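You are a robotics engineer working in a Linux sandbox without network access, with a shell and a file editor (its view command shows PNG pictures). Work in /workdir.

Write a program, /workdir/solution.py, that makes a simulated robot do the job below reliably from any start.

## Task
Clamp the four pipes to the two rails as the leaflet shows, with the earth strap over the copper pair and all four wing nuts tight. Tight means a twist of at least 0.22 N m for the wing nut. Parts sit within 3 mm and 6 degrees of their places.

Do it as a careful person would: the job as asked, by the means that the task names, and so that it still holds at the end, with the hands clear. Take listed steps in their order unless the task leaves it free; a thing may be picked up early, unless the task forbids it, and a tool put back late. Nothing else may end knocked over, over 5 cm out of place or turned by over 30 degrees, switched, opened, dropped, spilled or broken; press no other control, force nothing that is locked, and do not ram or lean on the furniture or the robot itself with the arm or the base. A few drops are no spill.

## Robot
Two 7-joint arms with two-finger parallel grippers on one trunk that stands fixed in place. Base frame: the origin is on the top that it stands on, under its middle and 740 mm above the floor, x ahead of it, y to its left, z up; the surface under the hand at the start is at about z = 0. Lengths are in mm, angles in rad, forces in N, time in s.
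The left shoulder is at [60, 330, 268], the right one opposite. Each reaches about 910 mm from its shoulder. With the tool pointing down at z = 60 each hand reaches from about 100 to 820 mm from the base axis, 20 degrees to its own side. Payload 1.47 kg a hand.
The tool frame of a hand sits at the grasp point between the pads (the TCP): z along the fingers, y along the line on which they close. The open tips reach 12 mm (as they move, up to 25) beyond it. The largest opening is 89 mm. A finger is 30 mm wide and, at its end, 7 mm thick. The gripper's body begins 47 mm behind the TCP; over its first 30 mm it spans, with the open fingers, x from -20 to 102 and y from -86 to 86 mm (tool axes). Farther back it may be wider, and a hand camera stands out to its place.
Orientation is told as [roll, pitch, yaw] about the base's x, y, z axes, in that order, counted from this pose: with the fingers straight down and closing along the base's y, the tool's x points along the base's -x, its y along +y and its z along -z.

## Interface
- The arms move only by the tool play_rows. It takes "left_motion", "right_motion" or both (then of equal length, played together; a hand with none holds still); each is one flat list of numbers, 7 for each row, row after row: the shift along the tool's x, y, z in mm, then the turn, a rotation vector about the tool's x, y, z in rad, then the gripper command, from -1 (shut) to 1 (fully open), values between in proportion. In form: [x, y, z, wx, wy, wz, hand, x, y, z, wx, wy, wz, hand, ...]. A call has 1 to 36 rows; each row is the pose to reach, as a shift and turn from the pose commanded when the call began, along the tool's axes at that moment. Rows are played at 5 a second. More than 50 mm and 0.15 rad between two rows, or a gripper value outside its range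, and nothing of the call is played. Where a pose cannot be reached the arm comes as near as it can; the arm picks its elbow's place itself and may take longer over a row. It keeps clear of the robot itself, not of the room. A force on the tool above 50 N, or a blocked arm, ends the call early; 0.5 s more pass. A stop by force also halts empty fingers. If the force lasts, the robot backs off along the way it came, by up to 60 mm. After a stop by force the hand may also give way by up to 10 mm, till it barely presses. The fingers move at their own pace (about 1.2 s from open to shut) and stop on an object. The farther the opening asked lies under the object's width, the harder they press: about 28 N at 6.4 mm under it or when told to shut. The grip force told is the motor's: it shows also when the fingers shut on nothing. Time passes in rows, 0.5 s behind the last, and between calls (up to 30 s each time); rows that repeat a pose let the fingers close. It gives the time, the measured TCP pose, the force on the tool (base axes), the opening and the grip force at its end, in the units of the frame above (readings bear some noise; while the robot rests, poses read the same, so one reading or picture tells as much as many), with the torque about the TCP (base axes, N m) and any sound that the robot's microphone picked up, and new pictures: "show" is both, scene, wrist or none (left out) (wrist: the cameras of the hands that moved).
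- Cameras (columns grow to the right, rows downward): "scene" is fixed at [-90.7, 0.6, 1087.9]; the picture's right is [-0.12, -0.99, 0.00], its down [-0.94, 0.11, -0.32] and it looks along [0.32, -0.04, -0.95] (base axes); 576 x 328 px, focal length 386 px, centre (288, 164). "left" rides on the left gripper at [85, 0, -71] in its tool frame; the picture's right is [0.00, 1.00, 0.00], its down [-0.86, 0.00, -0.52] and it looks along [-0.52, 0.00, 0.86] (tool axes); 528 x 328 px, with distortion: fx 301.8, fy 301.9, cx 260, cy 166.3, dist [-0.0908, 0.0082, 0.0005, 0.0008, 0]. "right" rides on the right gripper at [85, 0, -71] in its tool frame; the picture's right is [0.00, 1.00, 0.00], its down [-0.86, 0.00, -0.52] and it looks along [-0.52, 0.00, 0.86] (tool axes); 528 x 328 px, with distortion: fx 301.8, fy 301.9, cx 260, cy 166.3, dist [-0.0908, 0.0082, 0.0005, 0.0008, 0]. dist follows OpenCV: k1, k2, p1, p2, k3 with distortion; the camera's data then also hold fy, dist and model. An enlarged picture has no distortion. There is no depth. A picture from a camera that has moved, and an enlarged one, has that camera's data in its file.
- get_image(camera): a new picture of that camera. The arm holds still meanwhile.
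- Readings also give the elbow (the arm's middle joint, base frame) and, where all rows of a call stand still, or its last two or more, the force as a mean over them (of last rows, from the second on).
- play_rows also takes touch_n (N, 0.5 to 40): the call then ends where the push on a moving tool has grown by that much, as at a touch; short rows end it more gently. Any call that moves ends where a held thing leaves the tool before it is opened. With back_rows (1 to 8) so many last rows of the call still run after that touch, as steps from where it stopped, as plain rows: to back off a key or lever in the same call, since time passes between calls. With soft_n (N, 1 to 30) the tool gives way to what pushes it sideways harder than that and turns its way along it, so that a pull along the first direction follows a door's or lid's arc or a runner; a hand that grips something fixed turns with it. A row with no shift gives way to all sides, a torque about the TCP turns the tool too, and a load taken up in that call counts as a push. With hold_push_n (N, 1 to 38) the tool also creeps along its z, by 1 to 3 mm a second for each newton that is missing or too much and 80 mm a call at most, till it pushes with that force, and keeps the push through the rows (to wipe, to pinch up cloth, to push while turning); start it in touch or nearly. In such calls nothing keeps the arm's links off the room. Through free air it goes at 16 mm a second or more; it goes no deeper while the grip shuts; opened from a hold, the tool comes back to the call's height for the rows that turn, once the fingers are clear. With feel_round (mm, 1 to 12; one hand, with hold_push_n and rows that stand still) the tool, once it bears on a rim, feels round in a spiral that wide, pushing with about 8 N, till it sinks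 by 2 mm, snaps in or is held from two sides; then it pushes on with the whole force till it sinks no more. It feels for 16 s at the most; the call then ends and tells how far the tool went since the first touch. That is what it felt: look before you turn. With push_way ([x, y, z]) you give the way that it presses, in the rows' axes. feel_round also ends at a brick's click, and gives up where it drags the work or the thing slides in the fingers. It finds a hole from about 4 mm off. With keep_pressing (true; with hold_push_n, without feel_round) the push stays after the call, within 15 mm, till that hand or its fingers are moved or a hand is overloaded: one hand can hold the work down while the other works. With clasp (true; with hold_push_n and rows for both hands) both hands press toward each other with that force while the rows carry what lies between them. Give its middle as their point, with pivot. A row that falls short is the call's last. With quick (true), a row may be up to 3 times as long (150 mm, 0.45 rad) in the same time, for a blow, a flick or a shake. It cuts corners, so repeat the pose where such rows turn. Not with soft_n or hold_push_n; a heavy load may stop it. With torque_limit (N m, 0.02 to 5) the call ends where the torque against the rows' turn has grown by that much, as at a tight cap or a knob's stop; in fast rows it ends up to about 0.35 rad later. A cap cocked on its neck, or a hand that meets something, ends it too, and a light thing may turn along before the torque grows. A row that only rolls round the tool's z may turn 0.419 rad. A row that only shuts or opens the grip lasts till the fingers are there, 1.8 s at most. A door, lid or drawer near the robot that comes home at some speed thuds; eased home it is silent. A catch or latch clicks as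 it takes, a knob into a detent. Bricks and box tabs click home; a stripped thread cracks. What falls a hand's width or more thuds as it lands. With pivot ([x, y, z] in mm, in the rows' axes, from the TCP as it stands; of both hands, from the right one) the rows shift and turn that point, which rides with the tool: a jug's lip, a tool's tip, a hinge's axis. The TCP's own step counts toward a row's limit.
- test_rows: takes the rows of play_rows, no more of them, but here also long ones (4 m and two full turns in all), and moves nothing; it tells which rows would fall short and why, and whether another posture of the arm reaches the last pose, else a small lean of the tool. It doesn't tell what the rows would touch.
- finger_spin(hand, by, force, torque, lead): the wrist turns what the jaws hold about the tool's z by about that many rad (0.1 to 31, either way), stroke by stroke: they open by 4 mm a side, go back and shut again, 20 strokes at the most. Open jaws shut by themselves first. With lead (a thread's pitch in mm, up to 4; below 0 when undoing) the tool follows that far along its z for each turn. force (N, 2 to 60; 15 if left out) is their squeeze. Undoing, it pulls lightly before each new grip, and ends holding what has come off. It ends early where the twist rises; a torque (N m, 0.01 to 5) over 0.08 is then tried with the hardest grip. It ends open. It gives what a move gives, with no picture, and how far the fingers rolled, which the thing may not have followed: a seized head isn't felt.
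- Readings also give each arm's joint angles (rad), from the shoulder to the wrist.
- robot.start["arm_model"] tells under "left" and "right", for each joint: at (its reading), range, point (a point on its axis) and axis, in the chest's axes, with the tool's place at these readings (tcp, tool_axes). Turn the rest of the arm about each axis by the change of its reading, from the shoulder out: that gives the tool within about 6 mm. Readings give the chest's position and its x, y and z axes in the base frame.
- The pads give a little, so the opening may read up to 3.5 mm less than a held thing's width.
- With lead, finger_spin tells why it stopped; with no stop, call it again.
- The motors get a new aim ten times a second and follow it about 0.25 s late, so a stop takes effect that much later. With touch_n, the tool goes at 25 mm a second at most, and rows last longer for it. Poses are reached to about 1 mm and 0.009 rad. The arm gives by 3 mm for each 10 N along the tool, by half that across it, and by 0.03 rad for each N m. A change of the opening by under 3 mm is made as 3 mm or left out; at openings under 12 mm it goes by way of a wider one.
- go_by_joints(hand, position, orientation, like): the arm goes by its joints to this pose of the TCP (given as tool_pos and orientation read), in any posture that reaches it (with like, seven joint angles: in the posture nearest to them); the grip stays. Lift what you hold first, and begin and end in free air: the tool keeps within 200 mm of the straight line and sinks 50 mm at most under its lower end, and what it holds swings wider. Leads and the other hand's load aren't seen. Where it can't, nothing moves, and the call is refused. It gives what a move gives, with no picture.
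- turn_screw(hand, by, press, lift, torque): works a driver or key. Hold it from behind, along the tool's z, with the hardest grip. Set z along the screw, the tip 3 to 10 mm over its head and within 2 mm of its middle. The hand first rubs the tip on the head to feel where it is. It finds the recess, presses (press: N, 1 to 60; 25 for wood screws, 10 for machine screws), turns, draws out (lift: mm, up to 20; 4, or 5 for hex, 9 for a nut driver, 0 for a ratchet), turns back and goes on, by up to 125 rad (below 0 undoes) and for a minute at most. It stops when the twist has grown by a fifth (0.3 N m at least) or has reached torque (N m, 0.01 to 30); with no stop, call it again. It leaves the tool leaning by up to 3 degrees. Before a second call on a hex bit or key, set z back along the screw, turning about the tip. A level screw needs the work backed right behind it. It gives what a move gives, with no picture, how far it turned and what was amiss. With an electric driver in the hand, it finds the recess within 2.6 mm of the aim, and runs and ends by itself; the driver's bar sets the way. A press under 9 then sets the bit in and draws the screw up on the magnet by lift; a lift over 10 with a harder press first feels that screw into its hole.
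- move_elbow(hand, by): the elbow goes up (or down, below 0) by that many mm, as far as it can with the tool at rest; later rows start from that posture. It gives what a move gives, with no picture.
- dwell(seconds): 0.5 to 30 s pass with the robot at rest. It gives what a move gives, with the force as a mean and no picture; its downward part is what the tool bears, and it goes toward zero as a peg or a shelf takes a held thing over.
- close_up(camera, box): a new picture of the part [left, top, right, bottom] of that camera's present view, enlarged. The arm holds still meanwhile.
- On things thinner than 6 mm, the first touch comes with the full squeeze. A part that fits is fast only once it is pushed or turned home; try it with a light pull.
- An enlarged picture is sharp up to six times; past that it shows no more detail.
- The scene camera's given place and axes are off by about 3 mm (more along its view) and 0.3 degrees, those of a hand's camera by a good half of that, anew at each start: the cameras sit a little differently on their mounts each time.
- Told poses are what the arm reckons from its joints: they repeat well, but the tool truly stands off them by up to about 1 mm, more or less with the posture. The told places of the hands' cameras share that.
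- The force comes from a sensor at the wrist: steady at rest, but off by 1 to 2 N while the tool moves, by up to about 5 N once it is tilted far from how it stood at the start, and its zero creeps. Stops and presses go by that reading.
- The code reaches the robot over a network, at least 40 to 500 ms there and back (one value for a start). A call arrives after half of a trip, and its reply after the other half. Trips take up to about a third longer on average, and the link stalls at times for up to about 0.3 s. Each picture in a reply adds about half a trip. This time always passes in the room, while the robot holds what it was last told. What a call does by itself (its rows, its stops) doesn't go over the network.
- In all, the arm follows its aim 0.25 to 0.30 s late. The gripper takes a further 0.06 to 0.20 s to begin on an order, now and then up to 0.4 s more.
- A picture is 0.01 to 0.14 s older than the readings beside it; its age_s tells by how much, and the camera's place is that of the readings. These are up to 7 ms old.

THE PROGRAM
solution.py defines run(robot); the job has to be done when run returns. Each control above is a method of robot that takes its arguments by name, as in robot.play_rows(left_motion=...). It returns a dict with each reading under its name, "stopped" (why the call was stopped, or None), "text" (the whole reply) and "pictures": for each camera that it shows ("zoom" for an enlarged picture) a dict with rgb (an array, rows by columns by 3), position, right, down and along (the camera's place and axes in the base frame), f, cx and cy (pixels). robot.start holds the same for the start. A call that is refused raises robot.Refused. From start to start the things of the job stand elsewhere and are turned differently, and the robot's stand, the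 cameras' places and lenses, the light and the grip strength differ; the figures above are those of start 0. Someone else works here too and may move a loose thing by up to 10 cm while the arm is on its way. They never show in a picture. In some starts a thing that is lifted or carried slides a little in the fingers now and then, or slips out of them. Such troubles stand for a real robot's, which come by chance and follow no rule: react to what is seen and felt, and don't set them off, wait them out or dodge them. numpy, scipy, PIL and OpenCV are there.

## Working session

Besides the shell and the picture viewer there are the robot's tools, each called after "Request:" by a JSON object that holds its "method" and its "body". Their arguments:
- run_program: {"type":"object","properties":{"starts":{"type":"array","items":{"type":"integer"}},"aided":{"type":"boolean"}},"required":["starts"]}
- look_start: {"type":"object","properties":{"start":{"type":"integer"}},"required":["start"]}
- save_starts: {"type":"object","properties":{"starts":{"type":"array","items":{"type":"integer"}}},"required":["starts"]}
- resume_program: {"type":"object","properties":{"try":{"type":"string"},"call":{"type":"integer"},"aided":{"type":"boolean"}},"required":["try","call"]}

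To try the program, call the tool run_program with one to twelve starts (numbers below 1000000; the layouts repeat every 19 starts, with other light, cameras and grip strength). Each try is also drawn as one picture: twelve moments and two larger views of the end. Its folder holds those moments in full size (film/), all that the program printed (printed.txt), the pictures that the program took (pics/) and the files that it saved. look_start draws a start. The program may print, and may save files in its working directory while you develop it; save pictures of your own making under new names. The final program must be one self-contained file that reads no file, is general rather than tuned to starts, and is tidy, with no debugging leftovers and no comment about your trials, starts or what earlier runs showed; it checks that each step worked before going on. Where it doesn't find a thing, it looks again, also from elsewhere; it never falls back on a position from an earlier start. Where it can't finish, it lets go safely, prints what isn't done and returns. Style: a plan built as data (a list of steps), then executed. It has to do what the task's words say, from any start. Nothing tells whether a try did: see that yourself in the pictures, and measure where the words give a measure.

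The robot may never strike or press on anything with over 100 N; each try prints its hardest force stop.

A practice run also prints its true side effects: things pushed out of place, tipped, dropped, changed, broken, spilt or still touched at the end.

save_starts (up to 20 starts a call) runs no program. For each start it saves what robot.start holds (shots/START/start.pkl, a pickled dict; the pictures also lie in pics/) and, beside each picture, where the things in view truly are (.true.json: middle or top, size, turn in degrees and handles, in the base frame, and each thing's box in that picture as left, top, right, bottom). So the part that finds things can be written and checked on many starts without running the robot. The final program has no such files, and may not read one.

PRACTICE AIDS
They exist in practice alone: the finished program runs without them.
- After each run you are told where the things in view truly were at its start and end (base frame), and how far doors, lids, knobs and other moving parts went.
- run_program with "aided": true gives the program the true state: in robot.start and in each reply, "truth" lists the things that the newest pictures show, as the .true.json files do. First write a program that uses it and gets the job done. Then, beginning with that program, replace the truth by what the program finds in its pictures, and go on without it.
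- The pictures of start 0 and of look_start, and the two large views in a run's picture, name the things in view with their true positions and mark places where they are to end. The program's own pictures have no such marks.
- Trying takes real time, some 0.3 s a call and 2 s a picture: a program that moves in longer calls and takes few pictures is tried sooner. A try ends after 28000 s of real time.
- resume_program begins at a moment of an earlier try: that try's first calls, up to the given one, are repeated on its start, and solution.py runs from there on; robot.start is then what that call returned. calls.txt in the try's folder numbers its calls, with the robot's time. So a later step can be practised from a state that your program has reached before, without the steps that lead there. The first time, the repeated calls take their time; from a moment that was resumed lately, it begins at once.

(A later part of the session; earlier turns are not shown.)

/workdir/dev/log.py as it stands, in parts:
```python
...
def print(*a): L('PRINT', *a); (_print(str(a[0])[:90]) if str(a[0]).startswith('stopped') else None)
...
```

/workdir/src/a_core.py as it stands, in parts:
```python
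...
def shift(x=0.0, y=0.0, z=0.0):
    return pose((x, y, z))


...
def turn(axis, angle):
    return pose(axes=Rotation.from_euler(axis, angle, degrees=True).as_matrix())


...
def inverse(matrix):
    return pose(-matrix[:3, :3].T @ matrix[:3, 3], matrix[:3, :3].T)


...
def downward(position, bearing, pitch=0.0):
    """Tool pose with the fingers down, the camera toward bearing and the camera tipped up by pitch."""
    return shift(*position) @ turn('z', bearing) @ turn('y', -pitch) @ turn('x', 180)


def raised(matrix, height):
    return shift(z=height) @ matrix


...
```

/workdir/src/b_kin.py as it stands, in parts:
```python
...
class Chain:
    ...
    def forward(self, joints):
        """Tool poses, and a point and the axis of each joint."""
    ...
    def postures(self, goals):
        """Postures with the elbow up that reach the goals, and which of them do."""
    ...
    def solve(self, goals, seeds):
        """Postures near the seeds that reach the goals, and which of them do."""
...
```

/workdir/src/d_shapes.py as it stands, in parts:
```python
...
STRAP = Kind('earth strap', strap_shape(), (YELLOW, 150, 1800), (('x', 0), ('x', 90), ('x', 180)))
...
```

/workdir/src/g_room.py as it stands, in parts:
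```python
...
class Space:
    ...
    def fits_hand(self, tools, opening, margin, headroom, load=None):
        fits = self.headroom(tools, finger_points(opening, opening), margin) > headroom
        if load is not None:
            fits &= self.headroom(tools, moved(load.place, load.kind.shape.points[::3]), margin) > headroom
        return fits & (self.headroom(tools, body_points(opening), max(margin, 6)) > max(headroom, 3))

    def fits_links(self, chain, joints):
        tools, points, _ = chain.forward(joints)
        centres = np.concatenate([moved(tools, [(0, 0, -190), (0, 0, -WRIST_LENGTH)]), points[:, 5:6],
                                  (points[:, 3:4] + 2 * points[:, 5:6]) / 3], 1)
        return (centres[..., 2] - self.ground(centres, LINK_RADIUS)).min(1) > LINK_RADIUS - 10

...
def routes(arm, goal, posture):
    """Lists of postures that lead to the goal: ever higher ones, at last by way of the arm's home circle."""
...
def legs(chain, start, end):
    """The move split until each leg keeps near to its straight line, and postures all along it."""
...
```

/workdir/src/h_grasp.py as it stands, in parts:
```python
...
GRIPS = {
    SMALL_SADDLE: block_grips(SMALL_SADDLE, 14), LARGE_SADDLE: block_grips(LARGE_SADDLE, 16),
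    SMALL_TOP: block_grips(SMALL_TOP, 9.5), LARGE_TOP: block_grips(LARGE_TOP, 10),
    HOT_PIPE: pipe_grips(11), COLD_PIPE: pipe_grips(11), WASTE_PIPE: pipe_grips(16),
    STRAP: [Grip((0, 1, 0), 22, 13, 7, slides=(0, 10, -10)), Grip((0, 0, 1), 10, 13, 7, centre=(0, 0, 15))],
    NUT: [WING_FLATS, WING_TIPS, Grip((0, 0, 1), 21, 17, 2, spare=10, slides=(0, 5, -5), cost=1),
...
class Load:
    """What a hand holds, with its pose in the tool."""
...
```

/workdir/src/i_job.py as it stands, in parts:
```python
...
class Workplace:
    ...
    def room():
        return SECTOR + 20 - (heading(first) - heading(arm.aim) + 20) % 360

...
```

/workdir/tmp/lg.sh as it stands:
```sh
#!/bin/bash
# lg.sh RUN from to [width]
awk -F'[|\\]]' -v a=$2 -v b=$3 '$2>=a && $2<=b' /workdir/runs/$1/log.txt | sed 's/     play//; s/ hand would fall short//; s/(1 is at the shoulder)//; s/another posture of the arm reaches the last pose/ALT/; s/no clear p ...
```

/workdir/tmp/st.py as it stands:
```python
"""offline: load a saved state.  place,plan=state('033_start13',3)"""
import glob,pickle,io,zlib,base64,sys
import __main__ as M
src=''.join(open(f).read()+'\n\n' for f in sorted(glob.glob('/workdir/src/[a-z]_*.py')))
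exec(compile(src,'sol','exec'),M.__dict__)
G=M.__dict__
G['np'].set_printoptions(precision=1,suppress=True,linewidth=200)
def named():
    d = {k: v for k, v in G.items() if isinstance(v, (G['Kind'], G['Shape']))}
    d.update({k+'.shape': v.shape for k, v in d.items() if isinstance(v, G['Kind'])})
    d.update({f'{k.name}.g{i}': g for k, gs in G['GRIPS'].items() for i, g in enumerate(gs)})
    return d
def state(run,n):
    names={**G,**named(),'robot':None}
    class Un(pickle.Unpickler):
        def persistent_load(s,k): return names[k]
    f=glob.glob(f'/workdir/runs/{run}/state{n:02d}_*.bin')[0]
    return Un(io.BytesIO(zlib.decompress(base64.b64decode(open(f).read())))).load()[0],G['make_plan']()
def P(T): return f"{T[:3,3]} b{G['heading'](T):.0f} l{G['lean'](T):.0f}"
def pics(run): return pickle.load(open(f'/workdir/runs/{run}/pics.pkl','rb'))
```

```bash
cd /workdir/tmp; cat > t_link.py <<'E'
from st import *
place,plan=state('033_start17',13)
arm=place.arms[1]; ch=arm.chain
print(ch.points, ch.axes, ch.at, ch.limits)
for pos,b,q7,tag in (((309,-763.5,47.1),-30,-0.117,'54N'),((308.4,-723.6,37.4),-30,-0.22,'15N'),((349,-723.9,48.5),-30,-0.154,'70N'),((348.2,-684.3,50.2),-30,-0.223,'56N'),((350,-683.7,29),-30,-0.211,'ok'),((508.3,-562.3,32.5),-34,0.065,'s18 55N')):
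    for p in (66,70):
      for bb in (b,b-30,b+30):
        T=downward(pos,bb,p)
        for tw in (1.3,-1.3):
          for j3 in (0,):
            seed=np.array([[ -1.2*np.sign(ch.axes[0,2]),0.3,j3,1.5,tw,1.1,0]])
            q,ok=ch.solve([T],seed)
            if ok[0] and abs(q[0,6]-q7)<0.35:
                t,pts,d=ch.forward(q)
                print(tag,p,bb,np.round(q[0],2).tolist(),'J6',pts[0,5],'ax',np.round(d[0,5],2).tolist(),'J7',pts[0,6])
E
python3 t_link.py
```

```text
[[  59.9 -330.1  268.1]
 [  59.9 -330.1  268.1]
 [  46.6 -255.1  551.1]
 [  48.1 -305.8  564.6]
 [  63.3 -654.7  527.4]
 [  63.3 -654.7  527.4]
 [  67.3 -730.6  430.4]] [[ 0.   0.   1. ]
 [ 1.   0.2  0. ]
 [-0.   0.3  1. ]
 [ 1.   0.   0. ]
 [ 0.  -0.9 -0.3]
 [ 1.   0.1 -0. ]
 [-0.   0.  -1. ]] [-1.4 -0.3 -0.1  2.2 -0.   1.2  1.6] [[-3.1  3.1]
 [-2.   2.1]
 [-3.1  3.1]
 [-0.1  3.2]
 [-3.1  3.1]
 [-1.7  3.1]
 [-3.1  3.1]]
54N 66 -30 [-1.47, 0.84, 0.0, 2.39, -0.92, -1.2, -0.07] J6 [  89.7 -630.7   78.1] ax [0.52, 0.85, 0.06] J7 [ 190.5 -695.   108. ]
54N 70 -30 [-1.47, 0.9, 0.0, 2.36, -0.92, -1.29, -0.1] J6 [  89.4 -628.2   60.3] ax [0.53, 0.85, 0.09] J7 [ 187.1 -693.    98.3]
15N 66 -30 [-1.44, 0.86, 0.0, 2.51, -0.85, -1.29, -0.18] J6 [  93.7 -583.7   69.4] ax [0.56, 0.81, 0.17] J7 [ 189.9 -655.1   98.3]
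15N 70 -30 [-1.44, 0.92, 0.0, 2.47, -0.86, -1.38, -0.21] J6 [  93.3 -581.4   51.8] ax [0.55, 0.81, 0.19] J7 [ 186.5 -653.2   88.6]
70N 66 -30 [-1.3, 0.82, 0.0, 2.5, -0.73, -1.28, -0.12] J6 [ 131.9 -587.6   79.9] ax [0.54, 0.83, 0.11] J7 [ 230.5 -655.4  109.4]
70N 70 -30 [-1.3, 0.88, 0.0, 2.46, -0.73, -1.37, -0.15] J6 [ 131.5 -585.4   62.2] ax [0.54, 0.83, 0.14] J7 [ 227.1 -653.5   99.7]
70N 70 0 [-1.49, 0.98, 0.0, 1.98, -1.56, -1.21, 0.19] J6 [  91.5 -738.    62.6] ax [-0.06, 0.98, -0.17] J7 [ 208.2 -723.8   99.7]
56N 66 -30 [-1.24, 0.81, 0.0, 2.62, -0.66, -1.37, -0.19] J6 [ 133.8 -544.    82.3] ax [0.56, 0.81, 0.17] J7 [ 229.7 -615.8  111.1]
56N 66 0 [-1.48, 0.87, 0.0, 2.19, -1.52, -1.15, 0.09] J6 [  91.9 -690.8   81.3] ax [-0.03, 1.0, -0.08] J7 [ 211.3 -684.2  111.1]
56N 70 -30 [-1.24, 0.88, 0.0, 2.58, -0.67, -1.47, -0.21] J6 [ 133.3 -541.9   64.7] ax [0.55, 0.81, 0.2] J7 [ 226.3 -613.9  101.4]
56N 70 0 [-1.49, 0.93, 0.0, 2.17, -1.5, -1.22, 0.05] J6 [  90.3 -688.    63.2] ax [-0.02, 1.0, -0.05] J7 [ 207.4 -684.2  101.4]
ok 66 -30 [-1.22, 0.89, 0.0, 2.57, -0.64, -1.41, -0.21] J6 [ 136.5 -542.1   61.4] ax [0.56, 0.8, 0.19] J7 [ 231.5 -615.2   89.9]
ok 66 0 [-1.48, 0.94, 0.0, 2.16, -1.49, -1.15, 0.04] J6 [  93.6 -687.    59.9] ax [-0.02, 1.0, -0.04] J7 [ 213.1 -683.6   89.9]
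ok 70 -30 [-1.22, 0.97, 0.0, 2.53, -0.65, -1.5, -0.23] J6 [ 135.8 -540.2   43.7] ax [0.55, 0.8, 0.21] J7 [ 228.1 -613.3   80.2]
ok 70 0 [-1.48, 1.0, 0.0, 2.13, -1.48, -1.22, 0.01] J6 [  92.1 -684.6   41.9] ax [-0.0, 1.0, -0.01] J7 [ 209.2 -683.6   80.2]
s18 55N 66 -64 [-0.01, 0.91, 0.0, 2.25, 1.1, -1.16, 0.02] J6 [ 394.7 -332.4   63.4] ax [0.9, 0.44, -0.02] J7 [ 448.3 -439.3   93.4]
s18 55N 66 -4 [-0.82, 0.88, 0.0, 2.42, -0.71, -1.27, -0.11] J6 [ 253.3 -536.    63.8] ax [0.11, 0.99, 0.1] J7 [ 371.8 -552.7   93.4]
s18 55N 70 -4 [-0.82, 0.95, 0.0, 2.38, -0.71, -1.36, -0.13] J6 [ 251.9 -534.5   46. ] ax [0.11, 0.99, 0.12] J7 [ 367.9 -552.4   83.7]
```

```bash
cd /workdir; for s in 13 14 15 16 17 18; do echo == $s; grep "PICK\|PRINT" runs/033_start$s/log.txt | grep -v "PRINT done\|not done" | sed 's/\[[0-9]*|/[/; s/PRINT [^:]*: /   !! /' | awk '!(/cost [0-5]\.[0-9] direct/)' | cut -c1-100 | uniq -f1 | head -32; done
```

```text
== 13
[204] PICK large saddle left w 30.0 [239.2  33.8  39.6] b-36 l28 cost 10.0 direct
[210]    !! the fingers shut on 34 mm instead of 30 mm
[222] PICK large saddle right w 30.0 [247.9  31.5  37.8] b133 l22 cost 7.8 direct
[226]    !! the fingers met something on the way to the large saddle
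[235] PICK large saddle left w 30.0 [250.4  34.7  43.3] b-43 l20 cost 8.3 direct
[239]    !! the fingers met something on the way to the large saddle
[243] PICK large saddle left w 30.0 [250.1  34.5  43.3] b-43 l20 cost 8.3 direct
[247]    !! the fingers met something on the way to the large saddle
[251] PICK large saddle left w 30.0 [250.1  34.3  43.3] b-43 l20 cost 8.3 direct
[255]    !! the fingers met something on the way to the large saddle
[259] PICK large saddle left w 30.0 [250.1  34.7  43.3] b-43 l20 cost 8.4 direct
[263]    !! the fingers met something on the way to the large saddle
[267] PICK large saddle left w 30.0 [250.2  34.6  43.3] b-43 l20 cost 8.4 direct
[271]    !! the fingers met something on the way to the large saddle
[275] PICK large saddle left w 30.0 [250.   34.7  43.3] b-43 l20 cost 8.4 direct
[279]    !! the fingers met something on the way to the large saddle
[283] PICK large saddle left w 30.0 [250.1  34.7  43.3] b-43 l20 cost 8.4 direct
[287]    !! the fingers met something on the way to the large saddle
[291] PICK large saddle left w 30.0 [250.2  34.4  43.3] b-43 l20 cost 8.4 direct
[295]    !! the fingers met something on the way to the large saddle
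[299] PICK large saddle left w 30.0 [250.1  34.4  43.3] b-43 l20 cost 8.4 direct
[303]    !! the fingers met something on the way to the large saddle
[307] PICK large saddle left w 30.0 [250.1  34.4  43.3] b-43 l20 cost 8.4 direct
[311]    !! the fingers met something on the way to the large saddle
[315] PICK large saddle left w 30.0 [250.   34.4  43.3] b-43 l20 cost 8.4 direct
[319]    !! the fingers met something on the way to the large saddle
[323] PICK large saddle left w 30.0 [250.2  34.4  43.3] b-43 l20 cost 8.4 direct
[327]    !! the fingers met something on the way to the large saddle
[331] PICK large saddle left w 30.0 [250.   34.4  43.3] b-43 l20 cost 8.4 direct
[335]    !! the fingers met something on the way to the large saddle
[339] PICK large saddle left w 30.0 [250.4  34.4  43.3] b-43 l20 cost 8.4 direct
[343]    !! the fingers met something on the way to the large saddle
== 14
[391] PICK earth strap right w 22 [  14.5 -130.7   31. ] b-57 l10 cost 8.0 direct
[399]    !! the right hand doesn't get to the seat
[399]    !! there is no room to put the earth strap down
[399]    !! gave up after 16 attempts
== 15
[258]    !! the small top slipped out of the fingers
[409] PICK wing nut right w 39 [ 152.  -394.    28.7] b-81 l45 cost 9.6 relay
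[417]    !! the wing nut slipped out of the fingers
[469] PICK wing nut left w 21 [ 210.3 -285.6   29.5] b56 l20 cost 16.5 relay
[476]    !! the fingers shut on 16 mm instead of 21 mm
[485] PICK wing nut right w 31.7 [ 187.3 -456.8   29.1] b-113 l20 cost 17.2 relay
[504] PICK wing nut right w 39 [ 316.5 -643.8   24.7] b120 l0 cost 7.1 relay
[520]    !! the wing nut slipped out of the fingers
[528] PICK wing nut right w 39 [ 237.2 -963.7   24.7] b91 l0 cost 8.9 relay
[633] PICK wing nut left w 21 [ 208.9 -288.3   28.1] b36 l10 cost 17.6 relay
[639]    !! the wing nut slipped out of the fingers
[671] PICK wing nut right w 39 [ 198.  -268.5   28.7] b97 l45 cost 10.3 relay
[820]    !! no hand gets at the wing nut
[832]    !! no wing nut is to be had
[847]    !! the wing nut isn't where it was seen
[1613]    !! no hand gets at the wing nut
[1755]    !! no wing nut is to be had
[1770]    !! the wing nut isn't where it was seen
[2101]    !! no wing nut is to be had
[2116]    !! the wing nut isn't where it was seen
[2116]    !! gave up after 16 attempts
== 16
[115]    !! the fingers shut on 0 mm instead of 30 mm
[118]    !! the small saddle isn't where it was seen
[185] PICK large saddle right w 30.0 [  54.  -687.9   45.3] b171 l45 cost 10.0 relay
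[459] PICK wing nut right w 39 [ 200.8 -278.5   28.6] b161 l20 cost 13.9 relay
[583] PICK wing nut right w 39 [ 106.4 -454.3   29.3] b-80 l30 cost 8.9 relay
[677] PICK wing nut right w 39 [ 477.7 -381.8   27.1] b-140 l10 cost 9.5 relay
[702] PICK wing nut right w 39 [ 480.3 -530.4   30.9] b-2 l0 cost 4.5 relay
[789] PICK wing nut right w 21 [ 480.2 -282.9   25.7] b24 l0 cost 14.0 relay
[808] PICK wing nut right w 39 [473.1 -43.9  24.7] b148 l0 cost 6.6 relay
== 17
[150]    !! the fingers shut on 0 mm instead of 30 mm
[153]    !! the large saddle isn't where it was seen
[191]    !! the large saddle doesn't sit right
[198] PICK large saddle right w 30.0 [ 404.4 -467.9   59.9] b45 l0 cost 5.4 relay
[464] PICK wing nut right w 39 [  70.  -742.3   24.7] b-156 l0 cost 6.2 relay
[606] PICK wing nut left w 39 [ 142.3 -217.9   27.1] b85 l10 cost 8.3 relay
[708] PICK wing nut left w 39 [ 205.5 -295.1   27.1] b4 l10 cost 15.3 relay
[725] PICK wing nut left w 39 [313.7  84.5  24.7] b-146 l0 cost 6.5 relay
[836] PICK wing nut right w 31.7 [ 220.1 -519.7   28.4] b16 l0 cost 15.9 relay
[842]    !! the wing nut slipped out of the fingers
[860]    !! no wing nut is to be had
[2058]    !! the wing nut isn't where it was seen
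[2358]    !! no wing nut is to be had
[3005]    !! gave up after 16 attempts
== 18
[421] PICK wing nut left w 39 [191.8 -97.9  24.7] b-112 l0 cost 7.0 relay
[552] PICK wing nut left w 39 [268.5 -35.   29.3] b85 l30 cost 9.4 relay
[559]    !! the fingers shut on 19 mm instead of 39 mm
[562]    !! the wing nut isn't where it was seen
[571] PICK wing nut right w 39 [281.4 -41.8  30.7] b53 l10 cost 13.4 relay
[578]    !! the fingers shut on 14 mm instead of 39 mm
[582] PICK wing nut right w 31.7 [290.4 -47.7  30.5] b73 l10 cost 16.7 relay
[589]    !! the fingers shut on 10 mm instead of 32 mm
[596] PICK wing nut right w 39 [  36.1 -464.1   29.3] b-127 l30 cost 16.1 relay
[613] PICK wing nut right w 39 [ 317.4 -482.2   24.7] b116 l0 cost 7.1 relay
[725] PICK wing nut right w 39 [ 117.5 -446.1   29.3] b-42 l30 cost 16.2 relay
[753] PICK wing nut left w 39 [488.   67.9  24.7] b-8 l0 cost 6.4 relay
[856] PICK wing nut right w 31.7 [300.7 -35.9  31.3] b113 l0 cost 16.3 relay
[875] PICK wing nut right w 39 [ 403.2 -459.1   24.7] b-73 l0 cost 6.4 relay
```

```bash
cd /workdir; tmp/lg.sh 033_start14 378 399 230 | head -14; ls runs/033_start14/state*; grep "NO WAY" runs/033_start1[5-8]/log.txt runs/029*/log.txt | sed 's/.*from//' | sort | uniq -c | sort -rn | head -12
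```

```text
[592|384]   NO WAY left [  52.6 -150.9  120.7] b119 l22 from [ 117.7 -161.   326.5] b111 l0 [1.292, 0.052, 0.166, 1.698, -0.007, 1.393, -2.887]
[598|387]    test right: row 1 (row 1: the arm would meet the robot's body; short by 374.0 mm and 0.227 rad; ALT)
[604|390] inspect earth strap [  11.8 -132.4    9.3] moved [-4.2 -2.4 -0.6] q0.80 up1.00 true [-1.2 -0.4 -0.7] y-57.0 t0
[604|391] PICK earth strap right w 22 [  14.5 -130.7   31. ] b-57 l10 cost 8.0 direct
[610|394] r {'touch_n': 4} [  14.9 -130.6   31. ] F [ 0.2  0.3 -0.1] Tz 0.01 w 36.8 q7 2.367 
[614|397]   load [ 0.3 -0.4 -0.4 -0.3 -0.7  0.9] borne 0.52 w23.7 true [-1.3 -0.4 -1.9] y-57.0 t0
[614|398]   NO WAY right [ 340.  -147.6  151.8] b-1 l1 from [  20.8 -126.7   73.4] b-57 l10 [1.555, -0.623, 0.098, 3.063, 0.295, 0.808, 2.419]
[614|399]   NO WAY right [ 339.8 -147.7  151.8] b179 l1 from [  20.8 -126.7   73.4] b-57 l10 [1.555, -0.623, 0.098, 3.063, 0.295, 0.808, 2.419]
[614|399] PRINT earth strap over the copper pair: the right hand doesn't get to the seat
[614|399] PRINT earth strap over the copper pair: the right hand doesn't get to the seat
[614|399] PRINT earth strap over the copper pair: the right hand doesn't get to the seat
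[614|399]   NO WAY right [560.1  30.   77.5] b-31 l1 from [  20.8 -126.7   73.4] b-57 l10 [1.555, -0.623, 0.098, 3.063, 0.295, 0.808, 2.419]
[614|399]   NO WAY right [560.1  29.9  77.5] b-61 l1 from [  20.8 -126.7   73.4] b-57 l10 [1.555, -0.623, 0.098, 3.063, 0.295, 0.808, 2.419]
[614|399]   NO WAY right [560.1  30.   77.5] b-1 l1 from [  20.8 -126.7   73.4] b-57 l10 [1.555, -0.623, 0.098, 3.063, 0.295, 0.808, 2.419]
runs/033_start14/state01_87.bin
runs/033_start14/state02_117.bin
runs/033_start14/state03_148.bin
runs/033_start14/state04_177.bin
runs/033_start14/state05_196.bin
runs/033_start14/state06_215.bin
runs/033_start14/state07_234.bin
runs/033_start14/state08_253.bin
runs/033_start14/state09_281.bin
runs/033_start14/state10_311.bin
runs/033_start14/state11_339.bin
runs/033_start14/state12_366.bin
      1 runs/029_start2/log.txt:[336|312]   NO WAY right [ 130. -700.  380.] b-79 l0
      1 runs/029_start2/log.txt:[325|306]   NO WAY right [160.2 173.5  75.4] b90 l66
      1 runs/029_start2/log.txt:[306|283]   NO WAY right [108.1 171.5 108. ] b-64 l0
      1 runs/029_start2/log.txt:[1558|1784]   NO WAY right [ 130. -700.  380.] b-79 l0
      1 runs/029_start2/log.txt:[1544|1775]   NO WAY right [ 130. -700.  380.] b-79 l0
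      1 runs/029_start2/log.txt:[1535|1760]   NO WAY right [ 130. -700.  380.] b-79 l0
      1 runs/029_start2/log.txt:[1527|1756]   NO WAY right [ 130. -700.  380.] b-79 l0
      1 runs/029_start2/log.txt:[1527|1755]   NO WAY right [363.9 -72.1 111.7] b150 l0
      1 runs/029_start2/log.txt:[1527|1755]   NO WAY right [ 130. -700.  380.] b-79 l0
      1 runs/029_start2/log.txt:[1527|1754]   NO WAY right [355.8 -67.4 111.7] b-30 l0
      1 runs/029_start2/log.txt:[1511|1744]   NO WAY right [ 130. -700.  380.] b-79 l0
      1 runs/029_start2/log.txt:[1502|1737]   NO WAY right [ 130. -700.  380.] b-79 l0
```

```bash
cd /workdir/tmp; cat > t_esc.py <<'E'
from st import *
place,plan=state('033_start14',12)
arm=place.arms[1]; ch=arm.chain
part=[p for p in place.room.loose if p.kind is STRAP][0]
part.place=shift(11.8,-132.4)@turn('z',-57)
place.room.loose.remove(part)
arm.joints=np.array([1.555, -0.623, 0.098, 3.063, 0.295, 0.808, 2.419]); arm.aim=arm.tool=ch.forward(arm.joints[None])[0][0]; arm.opening=23.7
print(P(arm.aim))
arm.load=Load(STRAP,inverse(arm.aim)@raised(shift(6,4)@part.place,42),GRIPS[STRAP][0])
space=place.room.space()
goal=downward((340,-147.6,151.8),-1); (posture,),_=ch.postures(goal)
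for route in routes(arm,goal,posture):
    pieces = [legs(arm.chain, a, b) for a, b in zip([arm.joints, *route], route)]
    joints=np.concatenate([p[1] for p in pieces]); tools=ch.forward(joints)[0]
    fe=np.minimum(*(np.linalg.norm(tools[:, :3, 3] - end[:3, 3], axis=1) for end in (arm.aim, goal)))
    roomy = space.fits_hand(tools, 24, 16, 28, arm.load); tight = space.fits_hand(tools, 24, 4, 5, arm.load); links=space.fits_links(ch,joints)
    bad=~((fe<12)|(links&(roomy|(tight&(fe<50)))))
    print(len(route),bad.sum(),'links',(~links).sum(),'roomy',(~roomy).sum(),'tight',(~tight).sum(),tools[bad][[0,-1],:3,3].round())
E
python3 t_esc.py
```

```text
[  21.6 -126.9   72.8] b-57 l10
1 33 links 0 roomy 37 tight 14 [[  36. -117.   78.]
 [ 239.  -94.  130.]]
1 33 links 0 roomy 37 tight 14 [[  36. -117.   78.]
 [ 239.  -94.  130.]]
2 18 links 0 roomy 31 tight 12 [[  33. -120.  122.]
 [ 108.  -91.  135.]]
3 6 links 0 roomy 15 tight 0 [[  20. -121.  126.]
 [  21. -124.  158.]]
5 36 links 22 roomy 43 tight 25 [[  20. -121.  126.]
 [  50.   91.  311.]]
3 14 links 0 roomy 20 tight 5 [[  19. -116.  111.]
 [  20. -118.  202.]]
5 39 links 16 roomy 45 tight 26 [[  19. -116.  111.]
 [  52.   78.  326.]]
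3 23 links 0 roomy 27 tight 18 [[  19. -114.  101.]
 [  20. -117.  276.]]
5 45 links 8 roomy 49 tight 38 [[  19. -114.  101.]
 [  55.   71.  346.]]
3 30 links 0 roomy 33 tight 26 [[  19. -115.   95.]
 [  21. -118.  344.]]
5 51 links 1 roomy 54 tight 44 [[  19. -115.   95.]
 [  58.   68.  363.]]
```

```bash
cd /workdir; tmp/lg.sh 033_start17 168 232 200; ls runs/033_start17/v01[789]* runs/033_start14/v039*
```

```text
[214|169] r {'touch_n': 4} [ -12.5 -493.2   34.7] F [ 0.4 -0.1 -0.2] Tz 0.02 w 45.9 q7 -0.604 
[217|172]   load [ 0.6  0.4  0.7 -0.1 -0.3 -0.4] borne 0.85 w30.1 true [-2.  -0.5 -0.1] y-44.0 t0
[221|178]   stud [0. 1. 0.] 0.52
[222|181]   stud [-0.2  0.8  0. ] 0.64
[222|182]   load [ 0.  -0.  -0.1 -0.1  0.1 -0. ] borne 0.88 w30.1 true [-0.9 -0.7  0.1] y-90.0 t0
[226|184] r {'touch_n': 4} [ 404.  -473.4  118. ] F [0.2 0.5 0.1] Tz 0.02 w 30.1 q7 0.789 ['st 4: touch']
[226|184]   lowered over 63.0 (from 71.7) [0.3 0. ]
[226|185]   load [ 0. -0.  0. -0. -0. -0.] borne 0.89 w30.1 true [-1.2 -0.7 -0. ] y-90.0 t0
[249|186] r {'hold_push_n': 6, 'feel_round': 4} [ 403.5 -472.2   55.7] F [13.2  0.7  1.3] Tz -0.42 w 30.1 q7 0.695 ['the right tool went since the first touch: [-0.5, 1.3, 0.5]']
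[249|186]   seated 0.7 [13.2  0.7  1.3]
[252|191] PRINT large saddle on the far rail: the large saddle doesn't sit right
[254|194] inspect large saddle [ 404.2 -465.8   36.6] moved [-0.1 -0.3  1. ] q0.88 up1.00 true [-1.8  0.2 -2.4] y-134.0 t0
[258|197] inspect large saddle [ 404.4 -467.9   37.1] moved [ 0.2 -2.1  0.5] q0.81 up1.00 true [-1.6 -1.9 -1.9] y-134.0 t0
[258|198] PICK large saddle right w 30.0 [ 404.4 -467.9   59.9] b45 l0 cost 5.4 relay
[263|201] r {'touch_n': 4} [ 404.2 -468.2   60.3] F [ 0.3 -0.1  0.1] Tz 0.0 w 45.6 q7 -1.176 
[267|205]   load [ 0.2 -0.4  1.2 -0.2  0.2 -0.1] borne 0.99 w30.1 true [-1.5 -2.1 -0.9] y-134.0 t0
[278|211] r {'touch_n': 3} [319.9 108.5  35.2] F [0.  0.1 0.3] Tz 0.0 w 30.1 q7 -1.052 ['st 14: touch']
[281|213] SET DOWN [320.  109.6  13.5]
[282|216] inspect large saddle [318.8 109.7  13.3] moved [-1.2  0.1 -0.2] q0.99 up1.00 true [ 0.8 -1.3 -0.7] y-60.0 t0
[282|217] PICK large saddle right w 30.0 [318.8 109.7  35.5] b120 l0 cost 1.3 direct
[287|220] r {'touch_n': 4} [318.9 110.4  35.5] F [-0.1  0.1  0. ] Tz 0.01 w 46.5 q7 -1.03 
[290|223]   load [-0.6 -0.5  0.3  0.   0.6 -0.2] borne 0.97 w30.1 true [ 0.9 -1.8 -0.9] y-60.0 t0
[290|224]    test right: row 1 (row 1: joint 7 at its end ; short by 148.0 mm and 0.663 rad; ALT)
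[297|230]   stud [-0.5  1.2  0. ] 0.80
runs/033_start14/v0390_insp.jpg
runs/033_start14/v0397_load.jpg
runs/033_start17/v0172_load.jpg
runs/033_start17/v0178_stud.jpg
runs/033_start17/v0181_stud.jpg
runs/033_start17/v0182_load.jpg
runs/033_start17/v0185_load.jpg
runs/033_start17/v0194_insp.jpg
runs/033_start17/v0197_insp.jpg
```

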